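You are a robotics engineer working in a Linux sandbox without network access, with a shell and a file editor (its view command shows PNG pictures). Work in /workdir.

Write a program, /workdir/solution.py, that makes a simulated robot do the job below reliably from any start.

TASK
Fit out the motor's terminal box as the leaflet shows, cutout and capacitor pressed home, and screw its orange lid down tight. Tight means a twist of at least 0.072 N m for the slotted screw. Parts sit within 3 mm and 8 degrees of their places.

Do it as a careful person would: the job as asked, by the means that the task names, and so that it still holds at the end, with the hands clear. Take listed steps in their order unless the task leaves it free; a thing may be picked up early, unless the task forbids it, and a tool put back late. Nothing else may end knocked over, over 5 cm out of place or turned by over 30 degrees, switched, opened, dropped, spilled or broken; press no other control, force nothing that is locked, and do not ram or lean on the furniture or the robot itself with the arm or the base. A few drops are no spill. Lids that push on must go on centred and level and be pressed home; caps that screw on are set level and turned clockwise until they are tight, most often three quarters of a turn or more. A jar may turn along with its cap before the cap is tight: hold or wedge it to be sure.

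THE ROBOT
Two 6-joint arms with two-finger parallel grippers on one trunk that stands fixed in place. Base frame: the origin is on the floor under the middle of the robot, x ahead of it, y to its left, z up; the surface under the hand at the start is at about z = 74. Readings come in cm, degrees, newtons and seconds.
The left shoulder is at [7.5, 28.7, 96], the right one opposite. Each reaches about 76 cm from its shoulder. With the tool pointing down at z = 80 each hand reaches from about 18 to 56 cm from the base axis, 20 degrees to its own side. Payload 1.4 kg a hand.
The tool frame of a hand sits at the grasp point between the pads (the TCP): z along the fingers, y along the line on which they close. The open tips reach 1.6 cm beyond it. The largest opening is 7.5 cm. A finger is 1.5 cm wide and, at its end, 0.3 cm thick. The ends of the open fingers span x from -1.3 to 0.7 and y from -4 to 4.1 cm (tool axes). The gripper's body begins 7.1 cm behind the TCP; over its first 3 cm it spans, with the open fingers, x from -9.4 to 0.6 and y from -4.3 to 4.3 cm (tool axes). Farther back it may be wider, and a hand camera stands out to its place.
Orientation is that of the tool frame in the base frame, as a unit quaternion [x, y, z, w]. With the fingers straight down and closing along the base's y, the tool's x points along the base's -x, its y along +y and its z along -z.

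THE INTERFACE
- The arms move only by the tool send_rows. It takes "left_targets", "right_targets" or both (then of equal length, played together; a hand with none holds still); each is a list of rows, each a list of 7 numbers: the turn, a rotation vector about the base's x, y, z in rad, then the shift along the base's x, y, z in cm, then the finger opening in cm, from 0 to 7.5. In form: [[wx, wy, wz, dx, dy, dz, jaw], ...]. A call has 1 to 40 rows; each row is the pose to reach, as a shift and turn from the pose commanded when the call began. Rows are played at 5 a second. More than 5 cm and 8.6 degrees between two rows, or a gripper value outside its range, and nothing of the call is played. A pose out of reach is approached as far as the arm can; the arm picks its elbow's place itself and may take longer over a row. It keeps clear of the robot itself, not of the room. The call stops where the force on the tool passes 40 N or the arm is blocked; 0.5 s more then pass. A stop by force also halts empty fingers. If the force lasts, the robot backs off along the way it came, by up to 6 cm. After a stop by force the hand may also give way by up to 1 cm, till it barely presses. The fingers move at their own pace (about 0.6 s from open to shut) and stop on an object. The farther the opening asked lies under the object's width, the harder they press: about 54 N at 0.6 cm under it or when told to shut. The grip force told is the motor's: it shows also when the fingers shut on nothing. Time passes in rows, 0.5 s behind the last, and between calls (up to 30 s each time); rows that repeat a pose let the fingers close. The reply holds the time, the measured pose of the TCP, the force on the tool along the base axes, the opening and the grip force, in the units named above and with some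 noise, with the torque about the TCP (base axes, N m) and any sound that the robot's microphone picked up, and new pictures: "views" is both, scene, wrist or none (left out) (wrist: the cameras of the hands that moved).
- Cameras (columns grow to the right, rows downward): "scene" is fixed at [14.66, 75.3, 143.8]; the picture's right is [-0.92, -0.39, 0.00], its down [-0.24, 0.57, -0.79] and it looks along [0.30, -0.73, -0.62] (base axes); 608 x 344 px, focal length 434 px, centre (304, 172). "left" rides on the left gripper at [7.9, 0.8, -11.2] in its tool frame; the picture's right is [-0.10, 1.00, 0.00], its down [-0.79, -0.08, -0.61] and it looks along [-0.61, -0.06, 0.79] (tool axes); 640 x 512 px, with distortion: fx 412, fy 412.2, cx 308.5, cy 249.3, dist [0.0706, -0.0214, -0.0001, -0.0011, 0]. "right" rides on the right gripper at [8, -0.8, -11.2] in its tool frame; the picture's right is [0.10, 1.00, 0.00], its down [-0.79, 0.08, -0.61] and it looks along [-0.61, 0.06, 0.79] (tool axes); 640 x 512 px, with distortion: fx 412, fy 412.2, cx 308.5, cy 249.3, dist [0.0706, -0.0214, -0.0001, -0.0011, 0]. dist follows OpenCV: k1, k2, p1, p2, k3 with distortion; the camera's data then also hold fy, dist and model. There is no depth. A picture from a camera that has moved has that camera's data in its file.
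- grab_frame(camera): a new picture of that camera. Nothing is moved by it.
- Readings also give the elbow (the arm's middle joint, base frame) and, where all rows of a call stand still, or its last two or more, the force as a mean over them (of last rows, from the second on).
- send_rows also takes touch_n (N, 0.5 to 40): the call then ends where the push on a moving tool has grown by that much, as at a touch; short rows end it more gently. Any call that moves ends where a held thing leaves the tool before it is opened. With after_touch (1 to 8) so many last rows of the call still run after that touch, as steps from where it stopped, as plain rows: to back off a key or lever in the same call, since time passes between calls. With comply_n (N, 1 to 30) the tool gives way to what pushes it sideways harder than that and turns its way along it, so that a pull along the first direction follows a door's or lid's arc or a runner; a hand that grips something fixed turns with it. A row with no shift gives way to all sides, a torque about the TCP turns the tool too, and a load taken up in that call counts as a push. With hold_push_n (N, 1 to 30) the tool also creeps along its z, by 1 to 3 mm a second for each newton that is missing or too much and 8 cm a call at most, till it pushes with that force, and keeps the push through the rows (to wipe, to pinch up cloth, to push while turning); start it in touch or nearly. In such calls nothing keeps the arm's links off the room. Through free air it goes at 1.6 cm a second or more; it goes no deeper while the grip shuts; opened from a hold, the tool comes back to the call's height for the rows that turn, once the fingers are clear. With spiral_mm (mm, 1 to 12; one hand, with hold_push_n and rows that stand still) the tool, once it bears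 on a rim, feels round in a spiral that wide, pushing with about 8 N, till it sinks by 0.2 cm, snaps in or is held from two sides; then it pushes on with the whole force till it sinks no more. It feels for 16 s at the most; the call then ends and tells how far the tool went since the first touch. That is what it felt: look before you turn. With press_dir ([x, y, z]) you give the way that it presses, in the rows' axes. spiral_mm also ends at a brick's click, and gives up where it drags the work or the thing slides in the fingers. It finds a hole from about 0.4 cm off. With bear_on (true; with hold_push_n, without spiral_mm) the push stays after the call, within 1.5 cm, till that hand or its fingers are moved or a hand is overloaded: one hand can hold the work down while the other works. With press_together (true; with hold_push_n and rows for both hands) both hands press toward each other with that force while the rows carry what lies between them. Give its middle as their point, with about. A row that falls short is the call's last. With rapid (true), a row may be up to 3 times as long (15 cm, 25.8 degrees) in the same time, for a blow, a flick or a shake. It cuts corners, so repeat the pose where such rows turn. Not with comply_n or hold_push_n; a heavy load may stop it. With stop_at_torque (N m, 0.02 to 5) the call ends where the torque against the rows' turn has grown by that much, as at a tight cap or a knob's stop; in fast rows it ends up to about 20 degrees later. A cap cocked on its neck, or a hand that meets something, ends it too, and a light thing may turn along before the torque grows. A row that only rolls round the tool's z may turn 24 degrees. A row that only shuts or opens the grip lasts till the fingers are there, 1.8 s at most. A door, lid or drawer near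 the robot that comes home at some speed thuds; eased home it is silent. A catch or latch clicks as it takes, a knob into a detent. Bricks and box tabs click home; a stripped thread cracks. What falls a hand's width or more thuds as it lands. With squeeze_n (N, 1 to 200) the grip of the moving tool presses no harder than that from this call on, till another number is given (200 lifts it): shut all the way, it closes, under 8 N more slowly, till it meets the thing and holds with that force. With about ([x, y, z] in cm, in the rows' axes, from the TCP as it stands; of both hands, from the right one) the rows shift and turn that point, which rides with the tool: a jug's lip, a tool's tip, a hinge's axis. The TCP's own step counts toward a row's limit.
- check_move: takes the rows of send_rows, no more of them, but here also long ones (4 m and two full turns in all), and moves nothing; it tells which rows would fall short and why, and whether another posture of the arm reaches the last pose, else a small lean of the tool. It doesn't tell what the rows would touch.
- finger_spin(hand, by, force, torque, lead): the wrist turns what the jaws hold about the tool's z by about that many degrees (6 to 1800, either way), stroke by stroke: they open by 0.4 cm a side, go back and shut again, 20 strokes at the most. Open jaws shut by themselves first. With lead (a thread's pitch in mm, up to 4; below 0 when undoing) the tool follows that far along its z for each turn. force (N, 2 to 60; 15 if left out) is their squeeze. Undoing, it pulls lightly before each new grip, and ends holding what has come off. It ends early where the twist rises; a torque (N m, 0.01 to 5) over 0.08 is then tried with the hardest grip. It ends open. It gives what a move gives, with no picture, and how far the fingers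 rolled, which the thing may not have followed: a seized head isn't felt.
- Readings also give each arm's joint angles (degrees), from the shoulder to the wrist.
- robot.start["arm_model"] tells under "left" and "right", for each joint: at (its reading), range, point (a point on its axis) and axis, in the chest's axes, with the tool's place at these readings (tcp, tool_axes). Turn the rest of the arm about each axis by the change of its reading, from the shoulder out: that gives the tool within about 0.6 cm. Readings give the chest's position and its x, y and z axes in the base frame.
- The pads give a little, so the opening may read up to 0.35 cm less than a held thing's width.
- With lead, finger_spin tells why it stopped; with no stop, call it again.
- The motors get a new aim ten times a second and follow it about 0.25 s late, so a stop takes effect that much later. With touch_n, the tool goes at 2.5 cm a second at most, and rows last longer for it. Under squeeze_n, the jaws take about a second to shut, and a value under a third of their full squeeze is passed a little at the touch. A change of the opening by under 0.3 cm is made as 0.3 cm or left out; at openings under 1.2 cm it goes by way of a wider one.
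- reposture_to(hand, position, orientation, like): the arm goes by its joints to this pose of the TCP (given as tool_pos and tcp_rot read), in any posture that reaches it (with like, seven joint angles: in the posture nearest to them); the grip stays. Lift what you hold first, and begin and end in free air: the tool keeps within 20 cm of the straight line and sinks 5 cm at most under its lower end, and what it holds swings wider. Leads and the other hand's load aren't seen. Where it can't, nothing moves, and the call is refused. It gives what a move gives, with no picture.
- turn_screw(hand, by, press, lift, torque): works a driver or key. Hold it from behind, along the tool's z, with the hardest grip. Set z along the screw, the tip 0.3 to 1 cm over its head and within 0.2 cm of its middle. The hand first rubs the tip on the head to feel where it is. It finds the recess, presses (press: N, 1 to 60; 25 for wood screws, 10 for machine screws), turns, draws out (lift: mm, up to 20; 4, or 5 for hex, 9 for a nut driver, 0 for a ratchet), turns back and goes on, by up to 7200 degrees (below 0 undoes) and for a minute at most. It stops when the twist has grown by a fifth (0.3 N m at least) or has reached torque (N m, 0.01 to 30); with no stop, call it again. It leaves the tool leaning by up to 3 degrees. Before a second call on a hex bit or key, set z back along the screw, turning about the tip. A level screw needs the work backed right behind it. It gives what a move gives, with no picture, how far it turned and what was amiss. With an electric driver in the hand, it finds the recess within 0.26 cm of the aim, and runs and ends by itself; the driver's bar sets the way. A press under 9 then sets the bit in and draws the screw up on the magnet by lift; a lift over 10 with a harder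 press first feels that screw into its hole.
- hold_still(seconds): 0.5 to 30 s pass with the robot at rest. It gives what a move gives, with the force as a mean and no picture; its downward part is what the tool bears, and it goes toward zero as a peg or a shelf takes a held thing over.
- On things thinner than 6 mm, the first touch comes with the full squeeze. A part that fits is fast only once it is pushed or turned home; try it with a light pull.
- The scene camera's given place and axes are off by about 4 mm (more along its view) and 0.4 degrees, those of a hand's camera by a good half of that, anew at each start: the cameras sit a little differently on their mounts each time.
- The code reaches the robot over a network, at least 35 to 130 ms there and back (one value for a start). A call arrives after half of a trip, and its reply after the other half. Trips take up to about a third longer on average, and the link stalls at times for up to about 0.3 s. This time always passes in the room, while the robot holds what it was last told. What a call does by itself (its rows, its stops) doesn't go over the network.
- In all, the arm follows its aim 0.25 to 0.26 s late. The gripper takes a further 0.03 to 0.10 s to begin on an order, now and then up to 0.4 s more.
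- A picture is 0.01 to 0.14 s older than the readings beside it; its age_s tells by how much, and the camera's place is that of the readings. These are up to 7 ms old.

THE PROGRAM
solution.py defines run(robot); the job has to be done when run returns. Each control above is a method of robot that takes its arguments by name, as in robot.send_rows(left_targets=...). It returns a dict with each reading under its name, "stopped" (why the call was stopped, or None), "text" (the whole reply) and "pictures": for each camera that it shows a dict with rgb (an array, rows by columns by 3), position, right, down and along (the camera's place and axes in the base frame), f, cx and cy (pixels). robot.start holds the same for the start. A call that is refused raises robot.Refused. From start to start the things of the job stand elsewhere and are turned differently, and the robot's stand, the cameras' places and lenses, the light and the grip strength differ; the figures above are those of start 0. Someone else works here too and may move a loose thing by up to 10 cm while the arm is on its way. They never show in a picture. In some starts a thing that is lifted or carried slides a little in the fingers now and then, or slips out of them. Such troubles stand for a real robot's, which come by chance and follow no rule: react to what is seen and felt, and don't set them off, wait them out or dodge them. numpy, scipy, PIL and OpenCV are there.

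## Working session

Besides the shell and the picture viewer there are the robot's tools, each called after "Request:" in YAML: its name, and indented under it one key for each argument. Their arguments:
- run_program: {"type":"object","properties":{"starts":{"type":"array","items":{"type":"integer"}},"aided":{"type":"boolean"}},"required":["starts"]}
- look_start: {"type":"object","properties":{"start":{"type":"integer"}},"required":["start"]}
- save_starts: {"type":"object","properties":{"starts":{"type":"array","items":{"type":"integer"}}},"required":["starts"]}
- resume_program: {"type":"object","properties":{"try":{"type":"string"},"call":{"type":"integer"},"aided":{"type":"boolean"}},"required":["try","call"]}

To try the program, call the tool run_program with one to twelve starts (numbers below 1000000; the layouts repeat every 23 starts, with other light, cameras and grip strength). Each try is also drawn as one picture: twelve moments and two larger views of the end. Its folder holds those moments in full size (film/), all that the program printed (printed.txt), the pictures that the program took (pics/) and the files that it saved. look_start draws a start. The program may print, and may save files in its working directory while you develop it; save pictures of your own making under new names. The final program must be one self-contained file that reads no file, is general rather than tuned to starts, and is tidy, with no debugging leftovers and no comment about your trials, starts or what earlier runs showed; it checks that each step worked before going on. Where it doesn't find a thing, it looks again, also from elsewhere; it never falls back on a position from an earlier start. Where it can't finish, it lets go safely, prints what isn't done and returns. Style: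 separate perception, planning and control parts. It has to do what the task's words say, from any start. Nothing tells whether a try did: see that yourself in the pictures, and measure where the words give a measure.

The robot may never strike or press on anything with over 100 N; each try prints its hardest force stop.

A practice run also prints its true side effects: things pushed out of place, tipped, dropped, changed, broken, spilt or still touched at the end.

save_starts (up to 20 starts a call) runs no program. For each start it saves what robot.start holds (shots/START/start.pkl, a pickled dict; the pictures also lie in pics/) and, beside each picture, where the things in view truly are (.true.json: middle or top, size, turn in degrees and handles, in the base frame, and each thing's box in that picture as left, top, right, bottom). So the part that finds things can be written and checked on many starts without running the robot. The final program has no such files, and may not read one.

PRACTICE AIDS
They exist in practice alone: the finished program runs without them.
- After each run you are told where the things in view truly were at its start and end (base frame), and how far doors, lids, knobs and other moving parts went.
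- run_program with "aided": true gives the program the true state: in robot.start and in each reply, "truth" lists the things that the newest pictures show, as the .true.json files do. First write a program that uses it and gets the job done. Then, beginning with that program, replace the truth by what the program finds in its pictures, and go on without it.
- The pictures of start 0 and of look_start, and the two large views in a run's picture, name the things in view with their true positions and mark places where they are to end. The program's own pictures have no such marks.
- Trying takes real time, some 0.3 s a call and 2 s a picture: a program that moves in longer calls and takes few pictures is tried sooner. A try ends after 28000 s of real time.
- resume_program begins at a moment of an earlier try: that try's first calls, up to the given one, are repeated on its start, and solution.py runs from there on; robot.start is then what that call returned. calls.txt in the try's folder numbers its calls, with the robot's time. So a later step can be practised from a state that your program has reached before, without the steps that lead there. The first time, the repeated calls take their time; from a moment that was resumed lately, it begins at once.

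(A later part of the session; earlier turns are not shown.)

```bash
cd /workdir; cat src/40_planning.py | sed -n 400,710p
```

```text
def cheapest_ways(kind, ways, rng):
    """The cheapest ways of a kind and their costs, found by varying the better ones of a lot less and less."""
    ways = ways[np.isfinite(kind.poses(ways)[2])][:1500]
    for spread in np.geomspace(0.16, 0.02, 2 * len(kind.steps) - 2 if len(ways) else 0):
        ways = ways[np.argsort(kind.costs(ways, 10))[:30]]
        varied = np.repeat(ways, 10, 0) + rng.normal(0, spread, (10 * len(ways), len(kind.steps))) * kind.steps
        ways = np.vstack([ways, np.clip(varied, *kind.bounds)])
    best = sorted(zip(kind.costs(ways, np.inf), ways), key=first)[:8] if len(ways) else []
    return [(cost, way, kind) for cost, way in best if np.isfinite(cost)]


class Pinches:
    """Ways to pinch a lying part askew. Each is a square grasp's number, the shares of the greatest tilt and yaw
    by which the tool is turned away from that, and how far the jaws push the part along the bench as they shut."""

    steps = (12, 1, 1, 2)

    def __init__(self, thing, space, width, spare):
        self.thing, self.space, self.width, self.opening = thing, space, width, min(width + spare, FULL_OPENING)
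        self.crowded = Space(space.arm, space.obstacles + part_obstacles(thing.part, thing.pose))
        self.grasps = all_grasps(thing.part)
        squares, balls = thing.pose @ self.grasps.tool, hand_balls(space.name, width)
        clear = (apply(squares, balls[:, :3])[..., 2] - balls[:, 3])[:, balls[:, 2] < -7].min(1) > TABLE_Z + 0.5
        self.level = np.flatnonzero(clear & (self.grasps.width == width) & (np.abs(squares[:, 2, 1]) < 0.3))
        self.bounds = (0, -1, -1, -1), (len(self.level) - 1, 1, 1, 1)

    def poses(self, ways):
        """The shut tool's poses with the fingertips clear of the bench, the grips that result, and their costs."""
        part, chosen, (tilt, yaw, push) = self.thing.part, self.level[ways[:, 0].astype(int)], ways[:, 1:].T
        square, most = self.thing.pose @ self.grasps.tool[chosen], (18, 28) if part is LID else (58, 50)
        facing, pivot = rz(heading(square[:, :3, 1].T)), apply(square, [Z])[:, 0]
        turn = rz(most[1] * yaw) @ facing @ ry(most[0] * tilt) @ np.swapaxes(facing, 1, 2)
        tools = frame(turn, pivot) @ frame(pos=-pivot) @ square
        lowest = apply(tools, finger_shape(self.width).points)[..., 2].min(1)
        back = frame(pos=np.outer(np.maximum(TABLE_Z - lowest, 0) / np.minimum(tools[:, 2, 2], -0.1), Z))
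        tools, grips = tools @ back, inverse(self.grasps.tool[chosen] @ back)
        tools[:, :2, 3] += push[:, None] * unit(tools[:, :2, 1])
        depth = apply(grips, part.holds[0][2][:1])[:, 0, 2] * (part is not LID)
        cost = self.grasps.cost[chosen] + 5 * (tilt**2 + yaw**2 + push**2) + 8 * np.maximum(depth - 1.2, 0) + lean_cost(tools) / 2
        return tools, grips, np.where(depth < TIP_Z + 0.1, cost + self.space.strain(self.space.arm.solve(tools)), np.inf)

    def sinks(self, tools):
        return (self.opening - self.width) / 2 * np.abs(tools[..., 2, 1])

    def costs(self, ways, penalty):
        tools, _, cost = self.poses(ways)
        low, high = (frame(pos=np.outer(self.sinks(tools) + z, Z)) @ tools for z in (0.3, BENCH_RISE))
        cost += sum(self.crowded.work_cost(raised, self.opening, 0.25, penalty) for raised in (low, high)) / 2
        cost[~self.space.in_view(high, self.thing.pose[:3, 3] + Z / 2)] += penalty
        return cost + self.space.work_cost(tools, self.width, -0.05, penalty) + self.opening - self.width

    def best(self, rng):
        return cheapest_ways(self, rng.uniform(*self.bounds, (25000, 4)) * (1, 1, 1, 0.3), rng) if len(self.level) else []


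def plan_fetch(thing, stops, spaces, rng):
    """A move that brings a part which cannot be gripped squarely to a better place on the bench; or None."""
    stops = [on_bench(thing.part, shift(z=0.3) @ s.pose) for s in stops if np.linalg.norm((s.pose - thing.pose)[:2, 3]) > 5]
    widths = np.unique(all_grasps(thing.part).width)
    kinds = [Pinches(thing, *choice) for choice in itertools.product(spaces, widths, (1.6, 2.6))]
    options = [option for kind in kinds for option in kind.best(rng)]
    for anyhow, (cost, way, kind) in itertools.product((False, True), sorted(options, key=first)[:16]):
        (tool,), (grip,), _ = kind.poses(way[None])
        choices = [any_way_up(stop, thing.part, grip, kind.width) for stop in stops] if anyhow else stops
        stop, sink = easiest_stop(choices, kind.space, grip, kind.width), kind.sinks(tool)
        if stop:
            move = Move(kind.space.name, inverse(thing.pose) @ shift(z=sink) @ tool, kind.width, stop, False, cost)
            move.grip, move.opening, move.askew, move.sink = grip, kind.opening, True, sink
            return move
    return None


class Rakes:
    """Ways to rake a part along the bench: with the flat of the shut fingertips or, as a screw would roll off that,
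    with both of them as a fork. Each way is the number of one of the given shifts, the tool's turn (about the
    vertical, down from it and about itself), its height as a share of the greatest, the gap to the part that it
    starts with, and the share of the shift that it makes."""

    steps = (6, 50, 40, 60, 2, 2, 2)

    def __init__(self, thing, space, shifts, efforts):
        self.space, self.shifts, self.efforts = space, np.array(shifts), np.array(efforts)
        self.body, self.centre = apply(thing.pose, thing.part.shape.points) - thing.pose[:3, 3], thing.pose[:3, 3]
        self.top = min(self.centre[2] + self.body[:, 2].max() - TABLE_Z, 3.0)
        self.fork, self.highest = (FORK, 0.25) if thing.part is SCREW else (0.0, self.top - 0.1)
        depths = np.arange(TIP_Z, -2.5, -0.15)
        back, front, thick = (np.interp(-depths, -FINGER[:, 0], FINGER[:, k]) for k in (1, 2, 3))
        self.outline = np.vstack([np.c_[x, side * (thick + self.fork / 2), depths] for x in (back, front) for side in (-1, 1)])
        self.bounds = (0, -200, 0, -200, 0, 0, 0.4), (len(shifts) - 0.01, 200, 72, 200, 1, 0.8, 1)

    def poses(self, ways):
        """The tool's poses just behind the part, the shifts from there on, and their costs."""
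        chosen, (around, lean, roll, height, gap, share) = ways[:, 0].astype(int), ways[:, 1:].T
        tools, ahead = frame(rz(around) @ ry(lean) @ rz(roll) @ DOWN), unit(self.shifts[chosen])
        tools[:, 2, 3] = height * self.highest - apply(tools, finger_shape(self.fork).points)[..., 2].min(1)
        fingers = apply(tools, self.outline)
        lead = np.where(fingers[..., 2] < self.top, np.einsum("npi,ni->np", fingers, ahead), -99)
        touching = lead > lead.max(1, keepdims=True) - 0.4
        contact = np.einsum("npi,np->ni", fingers, touching / touching.sum(1, keepdims=True))
        behind = gap - (ahead @ self.body.T).min(1) + lead.max(1) - np.sum(contact * ahead, 1)
        tools[:, :3, 3] += (self.centre - contact - behind[:, None] * ahead) * (1, 1, 0) + TABLE_Z * Z
        broadside = np.abs(np.sum(unit(tools[:, :2, 1]) * ahead[:, :2], 1))
        shifts = share[:, None] * self.shifts[chosen]
        start, end = (np.linalg.norm((self.centre + way - self.space.arm.base)[:, :2], axis=1) for way in (0 * shifts, shifts))
        cost = self.efforts[chosen] + contact[:, 2] + 2 * height + 3 * (2 - gap - share) + (lean / 55) ** 2
        cost += (6 * broadside**2 if self.fork else 3 - 3 * broadside) + 1.5 * (np.maximum(end, 58) - np.maximum(start, 58))
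        return tools, shifts + gap[:, None] * ahead, cost + self.space.strain(self.space.arm.solve(tools))

    def costs(self, ways, penalty):
        tools, shifts, cost = self.poses(ways)
        for share, height in ((0, RAKE_RISE), (0, 0.3), (0.5, 0.3), (1, 0.3)):
            cost += 1.5 * self.space.work_cost(frame(pos=share * shifts + height * Z) @ tools, self.fork, 0.1, penalty)
        return cost + 6 * ~self.space.in_view(shift(z=RAKE_RISE) @ tools, self.centre + Z / 2)


def grip_chance(thing, place, spaces):
    """For which share of the turns that it may get a part can be gripped squarely at a place."""
    stations = [on_bench(thing.part, thing.part.resting(thing.rest, place, yaw)) for yaw in range(0, 360, 52)]
    return np.mean([any(np.isfinite(s.costs(space, all_grasps(thing.part), True)).any() for space in spaces) for s in stations])


def plan_rake(thing, spaces, clutter, rng, drifts=()):
    """A move that rakes a part towards a free place at which it is easier to grip, and not back against the
    directions of earlier ones if that can be helped; or None."""
    here, body = thing.pose[:3, 3], apply(thing.pose, carried_balls(thing.part, np.eye(4))[:, :3]) + 0.3 * Z
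    room, inland = spaces[0].distance(body, 2).min(), clutter.inland(here)
    shifts, efforts = [], []
    for ahead in rz(np.arange(0, 360, 20)) @ X:
        options = []
        for length in range(1, 14):
            if spaces[0].distance(body + length * ahead, 2).min() < min(room, 1.0) - 0.2:
                break
            if length % 3 == 1 and length > 1 and clutter.inland(here + length * ahead) >= min(inland, thing.part.radius + 4):
                options.append((0.3 * length + 8 * (1 - grip_chance(thing, here + length * ahead, spaces)), length))
        if options and min(options)[0] < 8.5:
            efforts.append(min(options)[0] + sum(8 * max(-ahead @ drift, 0) for drift in drifts))
            shifts.append(min(options)[1] * ahead)
    kinds = [Rakes(thing, space, shifts, efforts) for space in spaces if shifts]
    options = [option for kind in kinds for option in cheapest_ways(kind, rng.uniform(*kind.bounds, (15000, 7)), rng)]
    if not options:
        return None
    cost, way, kind = min(options, key=first)
    (tool,), (stroke,), _ = kind.poses(way[None])
    move = Move(kind.space.name, inverse(thing.pose) @ tool, 0.0, None, False, cost)
    move.opening, move.stroke = kind.fork, stroke
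    return move


def plan_topple(thing, spaces, clutter, rng):
    """A move that tips a standing screw over, by a short stroke at the height of its shank; or None."""
    lying = Thing(SCREW, 0, shift(*thing.pose[:3, 3]))
    move = plan_rake(lying, spaces, clutter, rng)
    if move:
        move.tool, move.stroke = inverse(thing.pose) @ shift(z=1.35) @ lying.pose @ move.tool, 3.5 * unit(move.stroke)
    return move


def easiest_stop(stops, space, grip, width):
    """The station at which a part that is held like this is best set down, upright if possible; or None."""
    grasp = Grasps(inverse(grip)[None], np.array([width]), [0])
    costs = [stop.costs(space, grasp, True)[0] + 3 * (stop.pose[2, 2] < 0.9) for stop in stops]
    return stops[int(np.argmin(costs))] if np.isfinite(costs).any() else None


def any_way_up(stop, part, grip, width):
    """A station near a stop at which an upright tool brings a part down to the bench, however it is held."""
    tool = frame(rz(heading((stop.pose @ inverse(grip))[:3, 1]) - 90) @ DOWN, stop.pose[:3, 3])
    lowest = apply(tool, np.vstack([apply(grip, part.shape.points), finger_shape(width).points]))[:, 2].min()
    return Station(shift(z=TABLE_Z + 0.2 - lowest) @ tool @ grip, 0.5, stop.rise, -0.2)


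def viewpoints(space, target, distances, rng, steepest, judge=None, count=5000, keep=300):
    """Postures from which the hand's camera has a free view of a point, each with a cost; judge may add to
    the costs of the camera's poses."""
    slant, around, spin = steepest * np.sqrt(rng.random(count)), *rng.uniform(0, 360, (2, count))
    camera = rz(around) @ ry(180 - slant) @ rz(spin)
    sight = camera @ unit(Z - 0.27 * Y)
    distance = rng.uniform(*distances, count)
    eyes = target - sight * distance[:, None]
    postures = space.arm.solve(frame(camera, eyes) @ inverse(CAMERA_MOUNT[space.name]))
    cost = space.strain(postures) + (np.degrees(np.arccos(-sight[:, 2])) / steepest) ** 2 + distance / distances[1]
    cost += judge(frame(camera, eyes)) if judge else 0
    keep = np.argsort(cost)[: min(keep, np.isfinite(cost).sum())]
    if not len(keep):
        return postures[:0], cost[:0]
    postures, cost, eyes = postures[keep], cost[keep], eyes[keep]
    way = target + (eyes - target)[:, None] * np.linspace(0.2, 1, 12)[:, None]
    in_sight = space.distance(way.reshape(-1, 3), 2).reshape(len(eyes), -1).min(1) > 1.2
    good = in_sight & (space.clearance(postures, hand_balls(space.name, FULL_OPENING)) > 2.5)
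    return postures[good], cost[good]


def spread_out(postures, cost, count, used=()):
    """Some of the postures, as unlike each other and the used ones as can be had cheaply."""
    chosen = list(used)
    for _ in range(min(count, len(postures))):
        apart = np.linalg.norm(postures[:, None] - np.array(chosen), axis=2).min(1) if chosen else 0
        chosen.append(postures[np.argmax(apart - 0.25 * cost)])
    return chosen[len(used) :]


def tour(postures, start):
    left = list(postures)
    while left:
        start = left.pop(int(np.argmin(np.linalg.norm((np.array(left) - start) * JOINT_REACH, axis=1))))
        yield start


def in_sight(view, camera, points, box):
    """Which points on the bench a camera with this view's lens would show clearly."""
    local, eye = apply(inverse(camera), points), camera[:3, 3]
    distance = np.linalg.norm(local, axis=1)
    clear = (local[:, 2] > 1) & (distance < 55) & (eye[2] - points[:, 2] > 0.55 * distance)
    clear &= view.sees(view.lens(local), 20)
    into_box = inverse(box)
    clear[clear] = ~PLATFORM.hides(points[clear], eye, -1.5)
    clear[clear] = ~MOTOR.hides(apply(into_box, points[clear]), apply(into_box, [eye])[0], -1.5)
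    return clear


def plan_sweep(spaces, lenses, views, points, box, rng, times=2, most=16):
    """Postures for each arm from which, together with the views so far, the points are all seen often enough."""
    wanted = np.full(len(points), times) - sum(in_sight(view, view.pose, points, box).astype(int) for view in views)
    options = []
    for space in spaces:
        postures = np.radians(rng.uniform((-110, -45, 40, 0, -50, -110), (110, 55, 130, 85, 50, 110), (2500, 6)))
        postures = postures[space.strain(postures) < 1]
        postures = postures[space.clearance(postures, hand_balls(space.name, FULL_OPENING)) > 2.5][:350]
        cameras = space.arm.forward(postures) @ CAMERA_MOUNT[space.name]
        options += [(space.name, q, in_sight(lenses[space.name], c, points, box)) for q, c in zip(postures, cameras)]
    chosen = {space.name: [] for space in spaces}
    for _ in range(most):
        gains = np.array([seen for _, _, seen in options]) @ np.maximum(wanted, 0) ** 2
        if gains.max() < 6:
            break
        name, posture, seen = options.pop(int(gains.argmax()))
        chosen[name].append(posture)
        wanted = wanted - seen
    return chosen


def fingertips(tilt):
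    """The pose of a leaning tool whose fingertips rest on the origin, with their pads' lowest part above it."""
    rot = DOWN @ ry(tilt)
    corners = np.array([(x, 0, z) for z, *edges, _ in FINGER[:2] for x in edges]) @ rot.T
    along = np.interp(tilt, (-45, -20, -8, 0, 8, 20, 43), (0.57, 0.4, 0.2, 0, -0.3, -0.5, -0.8))
    pad = rot @ (along, 0, np.interp(tilt, (20, 43), (TIP_Z, 1.2)))
    return frame(rot, (-pad[0], 0, -corners[:, 2].min()))


def plan_press(spaces, top, newtons, opening, yaws):
    """The arm and the tool's pose for pressing on a pose's origin; None if there is none. At a yaw of zero the
    fingers close along the pose's y."""
    tools = top @ np.array([frame(rz(yaw)) @ fingertips(tilt) for yaw in yaws for tilt in range(-40, 31, 5)])
    point, options = top[:3, 3], []
    for space in spaces:
        postures = space.arm.solve(tools)
        give = space.arm.give(postures, point, newtons)
        cost = lean_cost(tools) + space.strain(postures + give) + 3 * np.linalg.norm(give, axis=1)
        for height in (0.3, 3.0):
            cost += space.work_cost(shift(z=height) @ tools, opening)
        options.append((cost.min(), space.name, tools[cost.argmin()]))
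    cost, name, tool = min(options, key=first)
    return (name, tool) if np.isfinite(cost) else None


def plan_strokes(spaces, hole):
    """The arm and the tool's poses for the longest clockwise turn of a screw's head; None if it is too short."""
    yaws, options = np.arange(720, 0, -5), [(10, None)]
    for space in spaces:
        for tilt in range(-70, 46, 5):
            tools = frame(rz(yaws), hole) @ fingertips(tilt)
            cost = sum(space.work_cost(shift(z=z) @ tools[:72], STROKE_OPENING, 0.1) for z in (0.3, STROKE_LIFT))
            smooth = np.abs(np.diff(space.arm.solve(tools), axis=0, prepend=0)).max(1) < 0.3
            runs, count = ndimage.label(np.tile(np.isfinite(cost), 2) & smooth)
            for run in (np.flatnonzero(runs == k + 1)[:40] for k in range(count)):
                merit = 5 * (len(run) - 1) / (1 + 0.02 * cost[run % 72].mean() + 0.1 * (tilt > 0) + 0.03 * max(-45 - tilt, 0))
                options.append((merit, (space.name, tools[run])))
    return max(options, key=first)[1]


class Doubt:
    """Guesses at how far a held part truly is from where the pictures put it, which is least sure along the line
    of sight. Each touch-down that is stopped makes some of them less likely."""

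    def __init__(self, sight, spread, rng, count=4000):
        self.errors = spread * (rng.normal(0, 0.04, (count, 3)) + 0.11 * rng.standard_t(3, (count, 1)) * sight)
        self.weights = np.full(count, 1 / count)

    def stopped_at(self, offset, ledges):
        truly = offset + self.errors
        aside = np.linalg.norm(truly[:, :2], axis=1)
        chance = 0.004 + 0.08 * ((truly[:, 2] < max(ledges)) & (aside < 0.2))
        for height, (inner, outer) in ledges.items():
            over = (0.15 + ramp(aside - inner, -0.045, 0.045)) * (1 - ramp(aside - outer, 0, 0.1))
            chance += over * np.exp(-0.5 * ((truly[:, 2] - height) / 0.06) ** 2)
        self.weights *= chance
        self.weights /= self.weights.sum()

    def chance_below(self, height, level):
        return self.weights @ (height + self.errors[:, 2] < level)

    def aim(self, rng):
        """The seeming offset at which the part most likely is right over its seat."""
        tried = self.errors[rng.choice(len(self.errors), 150, p=self.weights)]
        near = np.exp(-np.sum((tried[:, None, :2] - self.errors[:, :2]) ** 2, 2) / (2 * 0.06**2)) * self.weights
        best = near[near.sum(1).argmax()]
        return -best @ self.errors / best.sum()
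```

```bash
cd /workdir; cat src/60_job.py; cat tools/lg.sh; cat dev/tracer.py
```

```text
# ======================================================================================
# The job.
# ======================================================================================

PARKED = {"left": np.radians([50, -25, 105, 70, 0, 0]), "right": np.radians([-50, -25, 105, 70, 0, 0])}
ABOVE_ALL = TABLE_Z + 22
TIGHT_TORQUE, STROKE_PRESS = 0.12, 0.25


class Workcell:
    """The two arms and all that is known about the bench; moves the arms through free air and looks."""

    def __init__(self, robot):
        self.robot, self.rng = robot, np.random.default_rng(0)
        self.hands = {name: Hand(robot, name) for name in HANDS}
        self.usable, self.out = list(self.hands.values()), list(self.hands.values())
        self.box, self.clutter, self.scene = None, None, None
        self.loose, self.placed, self.views, self.sightings = [], [], [], {}
        self.load, self.lost, self.impostors, self.lid_slip, self.astray = None, [], [], 0.0, False

    def space(self, hand, without=None, planned=True):
        """The room for a hand, with the other arm parked or, if not planned ahead, where it is."""
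        other = next(h for h in self.hands.values() if h is not hand)
        things = arm_obstacles(other.arm, PARKED[other.name] if planned else other.posture, FULL_OPENING)
        if self.box is not None:
            things += motor_obstacles(self.box, self.clutter.slack / 2 if self.clutter else 0)
        if self.clutter is None:
            return Space(hand.arm, things, ABOVE_ALL)
        things += [o for part, seat in self.placed for o in part_obstacles(part, self.box @ seat)]
        things += [o for thing in self.loose if thing is not without for o in part_obstacles(thing.part, thing.pose)]
        return Space(hand.arm, things + [self.clutter])

    def drive(self, hand, posture, jaw=None):
        """Moves straight away from what is near, sets the jaws, and goes on to come straight down to a posture."""
        if not hand.anchored:
            hand.anchor()
        jaw, space = hand.jaw if jaw is None else jaw, self.space(hand, planned=False)
        carried = [carried_balls(self.load.part, self.load.grip)] if self.load and self.load.hand is hand else []
        now, then = (np.vstack([hand_balls(hand.name, opening), *carried]) for opening in (hand.opening, max(jaw, 0) or hand.opening))
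        out, back = way_out(space, hand.posture, now, np.vstack([now, then])), way_out(space, posture, then, then)
        path = plan_path(space, out[-1], back[-1], then, self.rng)
        if path is None:
            raise Trouble(f"no free path for the {hand.name} arm")
        hand.lead = np.zeros(6)
        if len(out) > 1:
            hand.follow([*out[1:], out[-1]])
        if abs(jaw - hand.jaw) > 0.1:
            hand.set_jaw(jaw)
        hand.follow([*path, *back[::-1], posture, posture])

    def park(self, hand):
        if hand in self.out:
            self.drive(hand, PARKED[hand.name])
            self.out.remove(hand)

    def travel(self, hand, posture, jaw=None):
        """Moves a hand to a posture, with the other one out of the way."""
        for other in [h for h in self.out if h is not hand]:
            self.park(other)
        self.out = [hand]
        self.drive(hand, posture, jaw)

    def visit(self, hand, postures):
        """Takes a picture from each of the postures that can be reached."""
        views = []
        for posture in tour(postures, hand.posture):
            try:
                self.travel(hand, posture, FULL_OPENING)
            except Trouble:
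                continue
            views.append(hand.look())
        return views

    def view_box(self, hand, count):
        space, middle = self.space(hand), self.box[:3, 3] - Z
        for distances in ((21, 32), (30, 45)):
            postures, cost = viewpoints(space, middle, distances, self.rng, 55, keep=1500)
            if len(postures) > 10:
                break
        used = [view.read for view, fit in self.sightings.items() if fit and view.hand == hand.name]
        self.views += self.visit(hand, spread_out(postures, cost, count, used))

    def calibrate(self):
        """Fits both arms' models and the box's pose to all pictures so far."""
        for hand in self.hands.values():
            own = [view for view in self.views if view.hand == hand.name]
            if len(own) > 2:
                hand.mount = find_mount(own[-12:])
        for view in self.views:
            if view not in self.sightings:
                fit = sight_box(self.hands[view.hand].place(view))
                self.sightings[view] = fit and Fit(inverse(view.pose) @ fit.pose, fit.information)
        seen = {view: fit for view, fit in self.sightings.items() if fit}
        if not seen:
            raise Trouble("the terminal box is not where it was seen")
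        poses = np.array([view.pose @ fit.pose for view, fit in seen.items()])
        apart = np.linalg.norm(poses[:, None, :3, 3] - poses[:, :3, 3], axis=2) + angle_between(poses[:, None], poses) / 3
        middle = int(apart.sum(1).argmin())
        seen = dict(item for item, near in zip(seen.items(), apart[middle] < 12) if near)
        self.box = frame(rz(heading(poses[middle, :3, 0])), (*poses[middle, :2, 3], RIM_Z))
        rows = [(view.hand, view.read, self.hands[view.hand].mount @ fit.pose, fit) for view, fit in seen.items()]
        arms, self.box, misses = calibrate(rows, self.box)
        for hand in self.hands.values():
            hand.arm = arms[hand.name]
            hand.wood = wood_colour([view for view in self.views if view.hand == hand.name], self.box)
        for view in self.views:
            self.hands[view.hand].place(view)
        good = [row[0] for row, miss in zip(rows, misses) if miss < 6]
        self.usable = [hand for hand in self.hands.values() if good.count(hand.name) > 1]
        return misses

    def find_box(self):
        """Looks for the box with the scene camera and, if that doesn't show it, with the hands' cameras."""
        self.scene = View(self.robot.grab_frame(camera="scene")["pictures"]["scene"])
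        score, pose = max((search_box(v) for v in (self.scene, View(self.robot.start["pictures"]["scene"]))), key=first)
        for bearing in (0, -35, 35, -70, 70):
            for hand in self.hands.values():
                if score > 0.45:
                    self.box = pose
                    return
                self.views += self.visit(hand, [np.radians([bearing, -15, 85, 70, 0, 0])])
                score, pose = search_box(self.views[-1])
        raise Trouble("the terminal box was not found")

    def follow_box(self, seen):
        """Takes over a sighting of the box that differs by more than the calibration's errors: it was pushed."""
        self.astray = False
        if abs(wrap(heading(seen[:3, 0]) - heading(self.box[:3, 0]))) > 1.5 or np.linalg.norm((seen - self.box)[:2, 3]) > 1.1:
            self.box = frame(rz(heading(seen[:3, 0])), (*seen[:2, 3], RIM_Z))

    def bench_points(self, spacing=4.0, radius=44.0):
        steps = np.arange(-radius, radius + 1, spacing)
        points = np.array([(x, y, 0) for x in steps for y in steps if np.hypot(x, y) < radius])
        points += (*self.box[:2, 3], TABLE_Z)
        reach = np.min([np.linalg.norm(points[:, :2] - base[:2], axis=1) for base in ARM_BASE.values()], 0)
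        return points[(reach < 78) & (points[:, 0] > -15)]

    def lenses(self):
        return {view.hand: view for view in self.views if view.opening > FULL_OPENING - 0.5}

    def survey(self):
        for hand in self.hands.values():
            self.park(hand)
        self.find_box()
        for hand in self.hands.values():
            self.view_box(hand, 5)
        self.calibrate()
        spaces = [self.space(hand) for hand in self.usable]
        sweep = plan_sweep(spaces, self.lenses(), self.views, self.bench_points(), self.box, self.rng)
        for hand in sorted(self.usable, key=lambda h: h not in self.out):
            self.views += self.visit(hand, sweep[hand.name])
        self.calibrate()

    def map_bench(self, wanted):
        self.clutter, self.loose = Clutter(self.box), []
        self.take_stock(self.study(self.views), wanted, [])

    def study(self, views):
        """Enters pictures into the map, and returns the groups of spots that they show."""
        spots = []
        for view in views:
            self.clutter.carve(view)
            spots += find_spots(view, self.box)
        self.clutter.rebuild()
        return group_spots([spot for spot in spots if self.clutter.on_top(spot.place)])

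    def take_stock(self, groups, wanted, known, least=0.0):
        """Adds the wanted parts that are found among the groups of spots, other than known things."""
        known = known + [thing for thing in self.impostors if thing.part in wanted]
        found = assign([g for g in groups if not any(thing.shows_as(g[0]) for thing in known)], wanted, self.box)
        found = [thing for thing in found if thing.score > least]
        for thing in found:
            self.clutter.explained[thing] = self.clutter.footprint(thing.part.shape, thing.pose)
        self.clutter.rebuild()
        self.loose += found
        return found

    def look_at(self, place, distance, earlier=(), along=None, steepest=50.0, show=None):
        """A picture of a place from a side unlike those of earlier ones. If possible it is taken along a level
        direction, either way, and shows some given points past the fingers."""

        def judge(lens, cameras):
            sights = unit(place - cameras[:, :3, 3])
            cost = sum(3 * np.exp(-8 * np.sum((sights - unit(place - view.pose[:3, 3])) ** 2, 1)) for view in earlier)
            if along is not None:
                cost -= 8 * np.minimum(np.abs(sights @ along), 0.9 * np.sin(np.radians(steepest)))
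            if show is not None:
                cost += 8 * np.mean(~lens.sees(lens.lens(apply(inverse(cameras), show)), 10), 1)
            return cost

        for distances in ((distance, 1.3 * distance), (1.3 * distance, 2 * distance), (2 * distance, 2 * distance + 20)):
            options = []
            for hand in self.usable:
                own = functools.partial(judge, self.lenses()[hand.name])
                postures, cost = viewpoints(self.space(hand), place, distances, self.rng, steepest, own)
                cost += 0.01 * np.linalg.norm((postures - hand.posture) * JOINT_REACH, axis=1) + 0.4 * (hand not in self.out)
                options += [(cost[k], hand, postures[k]) for k in np.argsort(cost)[:2]]
            for _, hand, posture in sorted(options, key=first):
                seen = self.visit(hand, [posture])
                if seen:
                    return seen[0]
        raise Trouble(f"no view of {np.round(place[:2])} can be had")

    def touching(self, thing):
        """The other loose parts that lie against one."""
        body, others = apply(thing.pose, thing.part.shape.points), [t for t in self.loose if t is not thing]
        return [t for t in others if min(o.distance(body).min() for o in part_obstacles(t.part, t.pose)) < 0.7]

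    def inspect(self, thing):
        """Looks at a loose part from close by till it is clear how it lies; returns whether it is still there."""
        part, views, spots, seen = thing.part, [], [], None
        if thing.on_box():
            return True
        for _ in range(4):
            along = thing.pose[:3, 1] if part is CAPACITOR else None
            views.append(self.look_at(thing.pose[:3, 3], max(17, 3.2 * part.radius), views, along))
            spots += [g[0] for g in self.study([mask_out(views[-1], self.touching(thing))]) if thing.shows_as(g[0])]
            seen = spots and recognise(sorted(spots, key=lambda spot: -spot.clearness), part, self.box)
            end_on = seen and part is SCREW and seen.rest > 0 and len(spots) < 2
            if seen and not end_on and seen.score > 0.6 and seen.lead > (0.1 if part is CAPACITOR else 0.03):
                break
            if not seen and len(views) > 1:
                break
        if not seen or seen.score < 0.55:
            self.impostors += [thing] if seen else []
            self.lose(thing)
            return False
        thing.rest, thing.pose = seen.rest, seen.pose
        return True

    def lose(self, thing):
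        self.loose.remove(thing)
        self.lost.append(thing.pose[:3, 3])
        self.clutter.explained.pop(thing, None)
        self.clutter.rebuild()

    def untangle(self, views, part):
        """Looks for a part that lies against another loose one, which may have been moved there."""
        kinds = [kind for kind in PARTS if kind is not part and any(thing.part is kind for thing in self.loose)]
        self.take_stock(self.study(views), kinds, self.loose, 0.6)
        groups = self.study([mask_out(view, self.loose) for view in views])
        return self.take_stock(groups, [part], [thing for thing in self.loose if thing.part is part])

    def search(self, part):
        """Looks for a part around the place where something was lost, and then all over the bench."""
        views = []
        while self.lost:
            place = np.array([*self.lost.pop()[:2], TABLE_Z])
            for _ in range(3):
                with contextlib.suppress(Trouble):
                    views.append(self.look_at(place, 28, views))
                if self.take_stock(self.study(views), [part], self.loose):
                    return
            if self.untangle(views, part):
                return
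        sweep = plan_sweep([self.space(h) for h in self.usable], self.lenses(), views, self.bench_points(), self.box, self.rng)
        for hand in sorted(self.usable, key=lambda h: h not in self.out):
            views += self.visit(hand, sweep[hand.name])
        if not self.take_stock(self.study(views), [part], self.loose):
            self.untangle(views, part)

    def locate(self, part):
        """A loose part of this kind that has just been seen from close by."""
        for searches in range(5):
            self.impostors = self.impostors if searches % 4 else []
            if searches:
                self.search(part)
            for thing in sorted((t for t in self.loose if t.part is part), key=lambda t: -t.score):
                if self.inspect(thing):
                    return thing
        raise Missing(f"no {part.name} was found")
#!/bin/bash
# usage: lg.sh run from to
awk -v a=$2 -v b=$3 '{ if (match($0,/^ *\[?[0-9]+ (t=|hold|aim)/)) { s=substr($0,RSTART,RLENGTH); gsub(/[^0-9]/,"",s); n=s+0 } if (n>=a && n<=b) print }' /workdir/runs/$1/log.txt | sed 's/  */ /g' | cut -c1-${W:-170}
from harness import *
import traceback
def tw(P): t=twist(P); return np.r_[np.degrees(t[:3]),t[3:]]
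def lean(P): return int(np.degrees(np.arccos(-P[2,2]))*(1 if P[2,0]>0 else -1))
KEY={BLOCK:'block',CUTOUT:'cutout',CAPACITOR:'capac',GROMMET:'grommet',LID:'lid',SCREW:'slotted'}
S=type('S',(),{})(); S.pics=True; S.verbose=True
def truth(part):
    m=[t for t in S.c.truth if 'motor' in t['name']][0]; B=frame(rz(m['yaw']+90),[*m['centre'][:2],88.6])@shift(0,.9,0)
    return [(*apply(inverse(B),[t['centre']])[0].round(1).tolist(),t['tilt'],wrap(t['yaw']-m['yaw'])) for t in S.spy.true(KEY[part]) if t['centre'][2]>80]
def after(owner,name,fn):
    f=getattr(owner,name)
    def g(*a,**k):
        r=f(*a,**k); fn(r,*a,**k); return r
    setattr(owner,name,g)
def keep(r,h): S.view=r
after(Hand,'look',keep)
def on_sight(r,A):
    v=S.view; f=fit_held(v,A.load.part,A.load.grip,A.site.screens())
    if S.verbose: print(f'  {S.spy.n} aim',getattr(S,'aim',0),'off',A.offset(),f'site {A.site.fit.share:.2f} part {f.share:.2f}',(inverse(v.tool)@f.pose)[[0,2],3],*sorted(truth(A.load.part),key=lambda t:np.linalg.norm(np.array(t[:2])-A.seat[:2,3]))[:1])
    if S.pics: save_overlay(f'{S.spy.n}_{KEY[A.load.part]}',v,[(A.site.shape,A.site.pose),(A.load.part.shape,v.tool@A.load.grip)],(v.tool@A.load.grip)[:3,3],200,2)
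after(Approach,'sight',on_sight)
after(Doubt,'aim',lambda r,*a:setattr(S,'aim',r))
after(Hand,'bear',lambda r,h,p,pt,n,rows=2:S.verbose and rows==2 and print(f'  bear {n}',(h.pose-p)[:3,3],h.force))
def on_again(r,v,t):
    print(' again',None if r is None else tw(inverse(t.pose)@r)[2:])
    if S.pics: save_overlay(f'{S.spy.n}_pre',v,[(t.part.shape,t.pose if r is None else r)],t.pose[:3,3],200,2)
after(lib,'find_again',on_again)
def on_pick(r,c,t,mv):
    print(f'picked {t.part.name} {mv.hand} w{mv.width} lean {lean(t.pose@mv.tool)}/{lean(mv.target.pose@mv.tool)} cost {mv.cost:.1f}',inverse(mv.tool)[:3,3],c.load.grip[:3,3],c.load.hand.opening)
    if S.pics: save_overlay(f'{S.spy.n}_held',S.view,[(t.part.shape,S.view.tool@c.load.grip)],(S.view.tool@c.load.grip)[:3,3],200,2)
after(Fitter,'pick',on_pick)
def revive(robot):
    if robot.start['time']<1: spy=Spy(robot); c=Job(spy); c.done=0
    else: spy,c=resume(robot,matching(robot)); c.__dict__.setdefault('done',1)
    for k,v in Job(spy).__dict__.items(): c.__dict__.setdefault(k,v)
    S.spy,S.c=spy,c
    return spy,c
def truth(part):
    m=[t for t in [*getattr(S.c,'truth',[]),*S.spy.all.values()] if 'motor' in t['name']][-1]; B=frame(rz(m['yaw']+90),[*m['centre'][:2],88.6])@shift(0,.9,0)
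    return [(*apply(inverse(B),[t['centre']])[0].round(1).tolist(),t['tilt'],wrap(t['yaw']-m['yaw'])) for t in S.spy.true(KEY[part]) if t['centre'][2]>80]
_truth=truth
def truth(part):
    try: return _truth(part)
    except IndexError: return []
```

```bash
cd /workdir; for k in 165 167 168 169 172; do echo == $k; grep -nE "Trying|Could|step|Not done|picked|capped" runs/085_start$k/log.txt | cut -c1-150 | head -70; done
```

```text
== 165
7:picked terminal block left w3.8 lean -10/-10 cost 7.0 [ 0.1 -0.   1.3] [0.26 0.01 1.55] 3.67
12:picked terminal block left w3.8 lean -10/-10 cost 7.0 [ 0.1 -0.   1.3] [ 0.07 -0.02  1.55] 3.71
35:Trying again: the terminal block is not in its place.
== 167
7:picked terminal block right w1.6 lean -20/-20 cost 9.9 [ 0.1 -0.   1.3] [ 0.2  -0.01  1.46] 1.52
21:picked thermal cutout left w2.0 lean -35/-35 cost 10.1 [ 0.16 -0.    1.38] [0.39 0.01 1.29] 1.87
39:picked capacitor right w2.9 lean -30/-30 cost 10.3 [-0.2  -0.    1.05] [-0.19  0.01  1.02] 2.84
57:picked grommet right w1.4 lean -15/-15 cost 5.5 [ 0.03 -0.    1.15] [-0.04  0.01  1.15] 1.31
72:picked lid right w5.72 lean -30/-30 cost 8.3 [ 0.65 -0.    2.15] [0.88 0.01 2.38] 5.65
88:picked screw left w0.88 lean -39/40 cost 9.3 [ 0.04 -0.    1.38] [0.13 0.   1.53] 0.77
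105:picked screw left w0.88 lean 5/5 cost 13.4 [-0.26 -0.    1.26] [-0.34  0.01  1.12] 0.76
112:picked screw right w0.88 lean -39/40 cost 9.3 [ 0.04 -0.    1.38] [0.13 0.   1.39] 0.76
129:picked screw right w0.88 lean 0/0 cost 13.4 [ 0.06 -0.    1.28] [ 0.01 -0.02  1.02] 0.77
139:Trying again: the fingers did not close on the screw as they should.
143:picked screw right w0.88 lean -39/40 cost 9.3 [ 0.04 -0.    1.38] [ 0.09 -0.01  1.23] 0.74
165:Trying again: the fingers did not close on the screw as they should.
176:Trying again: the fingers do not get around the screw.
187:Trying again: the fingers do not get around the screw.
198:Trying again: the fingers do not get around the screw.
209:Trying again: the fingers do not get around the screw.
220:Trying again: the fingers do not get around the screw.
231:Trying again: the fingers do not get around the screw.
242:Trying again: the fingers did not close on the screw as they should.
253:Trying again: the fingers do not get around the screw.
264:Trying again: the fingers do not get around the screw.
275:Trying again: the fingers do not get around the screw.
306:Trying again: the fingers do not get around the screw.
317:Trying again: the fingers do not get around the screw.
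328:Trying again: the fingers do not get around the screw.
339:Trying again: the fingers do not get around the screw.
356:Trying again: the fingers do not get around the screw.
363:picked screw right w1.8 lean -29/-30 cost 24.8 [ 0.1  -0.55  1.16] [ 0.54 -0.49  0.91] 1.7
370:picked screw right w0.88 lean -34/45 cost 15.0 [-0.22 -0.    1.37] [ 0.06 -0.02  1.31] 0.77
== 168
7:picked terminal block left w3.8 lean 0/0 cost 5.2 [ 0.1 -0.   1.3] [ 0.06 -0.01  1.42] 3.71
22:picked thermal cutout left w1.6 lean -5/-5 cost 5.2 [ 0.01 -0.    1.15] [-0.02  0.01  1.33] 1.5
47:picked capacitor left w2.9 lean -12/-12 cost 11.8 [-0.25 -0.    0.85] [-0.14  0.01  0.97] 2.9
52:picked capacitor left w2.9 lean -15/-15 cost 6.5 [ 0.19 -0.    0.95] [0.24 0.01 0.97] 2.9
73:picked grommet left w1.4 lean 23/23 cost 3.4 [0.   0.07 1.48] [-0.   -0.    1.15] 1.33
78:picked grommet left w1.4 lean -25/-25 cost 7.9 [ 0.04 -0.    1.14] [ 0.18 -0.    1.24] 1.31
92:picked lid right w5.72 lean -35/-35 cost 14.8 [ 0.79 -0.    2.06] [ 0.94 -0.1   2.35] 5.64
97:picked lid left w5.72 lean 15/15 cost 7.3 [ 0.96 -0.    3.22] [ 1.36 -0.04  2.61] 5.64
122:Trying again: the fingers did not close on the screw as they should.
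127:picked screw right w0.88 lean -39/-39 cost 22.6 [ 0.04 -0.    1.38] [ 0.39 -0.01  1.16] 0.75
135:Trying again: the fingers did not close on the screw as they should.
146:Trying again: the fingers do not get around the screw.
157:Trying again: the fingers do not get around the screw.
165:Trying again: the fingers did not close on the screw as they should.
174:Trying again: the fingers did not close on the screw as they should.
180:picked screw left w1.8 lean 0/0 cost 14.4 [-0.1   0.55  1.15] [0.02 0.46 1.03] 1.72
186:picked screw left w0.88 lean -39/40 cost 10.3 [ 0.04 -0.    1.38] [ 0.05 -0.    1.48] 0.76
202:picked screw right w1.8 lean -19/-20 cost 17.4 [ 0.12 -0.55  1.15] [ 0.53 -0.56  1.12] 1.72
209:picked screw right w1.8 lean -19/-20 cost 17.2 [ 0.12 -0.55  1.15] [ 0.51 -0.56  1.1 ] 1.71
216:picked screw right w1.8 lean -20/-20 cost 17.2 [ 0.12 -0.55  1.15] [ 0.48 -0.59  1.16] 1.72
223:picked screw right w0.88 lean -5/-5 cost 13.5 [ 0.06 -0.    1.26] [ 0.16 -0.16  1.02] 0.76
231:picked screw left w0.88 lean -34/45 cost 11.2 [-0.22 -0.    1.37] [-0.13 -0.03  1.55] 0.76
248:picked screw left w1.8 lean -14/-15 cost 16.7 [ 0.12 -0.55  1.15] [ 0.31 -0.48  1.12] 1.72
256:Trying again: the fingers did not close on the screw as they should.
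263:picked screw left w0.88 lean -39/40 cost 9.3 [ 0.04 -0.    1.38] [0.15 0.02 1.37] 0.76
286:Trying again: the fingers do not get around the screw.
295:Trying again: the fingers did not close on the screw as they should.
308:Trying again: the fingers do not get around the screw.
319:Trying again: the fingers do not get around the screw.
332:Trying again: the fingers do not get around the screw.
343:Trying again: the fingers did not close on the screw as they should.
354:Trying again: the fingers do not get around the screw.
365:Trying again: the fingers do not get around the screw.
375:Trying again: the fingers did not close on the screw as they should.
384:Trying again: the fingers did not close on the screw as they should.
397:Trying again: the fingers did not close on the screw as they should.
431:Trying again: the fingers did not close on the screw as they should.
== 169
9:picked terminal block left w3.8 lean -10/-10 cost 6.1 [ 0.1 -0.   1.3] [ 0.26 -0.    1.43] 3.69
22:picked thermal cutout right w2.0 lean -25/-25 cost 7.8 [ 0.14 -0.    1.39] [ 0.02 -0.    1.46] 1.91
43:picked capacitor left w2.9 lean 0/0 cost 13.1 [-0.25 -0.    0.85] [-0.18 -0.01  0.98] 2.84
48:picked capacitor left w2.9 lean -25/-25 cost 9.0 [ 0.16 -0.    0.88] [ 0.26 -0.01  1.05] 2.84
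73:picked grommet right w1.4 lean 33/33 cost 4.3 [-0.3  -0.09  1.35] [-0.18 -0.    1.02] 1.33
78:picked grommet right w1.4 lean -25/-25 cost 7.3 [ 0.04 -0.    1.14] [0.06 0.   1.04] 1.31
93:picked lid right w5.72 lean 18/18 cost 4.8 [-0.52 -0.41  2.94] [-0.49 -0.    2.84] 5.83
99:picked lid left w5.72 lean -25/-25 cost 7.4 [ 0.5  -0.    2.22] [ 0.56 -0.01  2.3 ] 5.65
116:picked screw right w0.88 lean 0/0 cost 13.3 [-0.26 -0.    1.28] [-0.23 -0.01  1.07] 0.76
123:picked screw right w0.88 lean -39/40 cost 9.3 [ 0.04 -0.    1.38] [ 0.01 -0.    1.43] 0.76
139:Trying again: the fingers did not close on the screw as they should.
145:picked screw right w0.88 lean -4/-4 cost 13.5 [-0.26 -0.    1.29] [-0.25 -0.01  1.13] 0.76
154:Trying again: the fingers did not close on the screw as they should.
161:picked screw right w0.88 lean 0/0 cost 13.4 [ 0.06 -0.    1.28] [ 0.   -0.03  1.03] 0.76
167:picked screw left w0.88 lean -39/40 cost 9.3 [ 0.04 -0.    1.38] [0.37 0.   1.31] 0.76
182:Trying again: the fingertips meet the lid before the screw is in.
189:Trying again: the fingers did not close on the screw as they should.
196:picked screw left w0.88 lean -39/40 cost 9.3 [ 0.04 -0.    1.38] [0.23 0.01 1.2 ] 0.76
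208:Trying again: the fingertips meet the lid before the screw is in.
215:picked screw left w0.88 lean -39/40 cost 9.3 [ 0.04 -0.    1.38] [ 0.17 -0.    1.27] 0.76
297:Trying again: the fingers did not close on the screw as they should.
308:Trying again: the fingers did not close on the screw as they should.
316:Trying again: the screw is no longer where it was.
== 172
7:picked terminal block right w3.8 lean 0/0 cost 5.1 [ 0.1 -0.   1.3] [-0.08  0.01  1.46] 3.71
37:picked thermal cutout right w2.0 lean -35/18 cost 12.5 [ 0.02 -0.    1.36] [0.08 0.   1.36] 1.91
42:picked thermal cutout right w2.0 lean 27/-10 cost 5.7 [ 0.12 -0.    1.4 ] [-0.07 -0.    1.8 ] 1.87
70:picked capacitor right w2.9 lean -15/-15 cost 6.4 [-0.2  -0.    1.05] [-0.2  -0.    0.96] 2.84
89:picked grommet right w2.1 lean 36/36 cost 3.5 [-0.13  0.07  1.24] [-0.06 -0.    1.13] 2.09
94:picked grommet right w1.4 lean 0/0 cost 4.6 [-0.   -0.    1.15] [0.01 0.   1.06] 1.3
108:picked lid right w5.72 lean 0/0 cost 4.1 [-0.3 -0.   2.4] [-0.53  0.01  2.28] 5.65
125:picked screw right w0.88 lean -39/40 cost 9.9 [ 0.04 -0.    1.38] [ 0.09 -0.01  1.4 ] 0.76
150:picked screw right w1.8 lean 0/0 cost 2.8 [0.01 0.52 1.15] [-0.1   0.55  1.15] 1.73
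157:picked screw left w0.88 lean 4/4 cost 13.3 [ 0.06 -0.    1.29] [ 0.15 -0.05  1.18] 0.76
164:picked screw right w0.88 lean -39/40 cost 9.3 [ 0.04 -0.    1.38] [0.15 0.03 1.37] 0.76
180:picked screw right w0.88 lean 0/0 cost 13.6 [-0.26 -0.    1.28] [-0.2  -0.02  1.09] 0.79
186:picked screw right w0.88 lean -39/40 cost 9.3 [ 0.04 -0.    1.38] [0.08 0.01 1.37] 0.76
211:Trying again: a pose was out of the right arm's reach.
```

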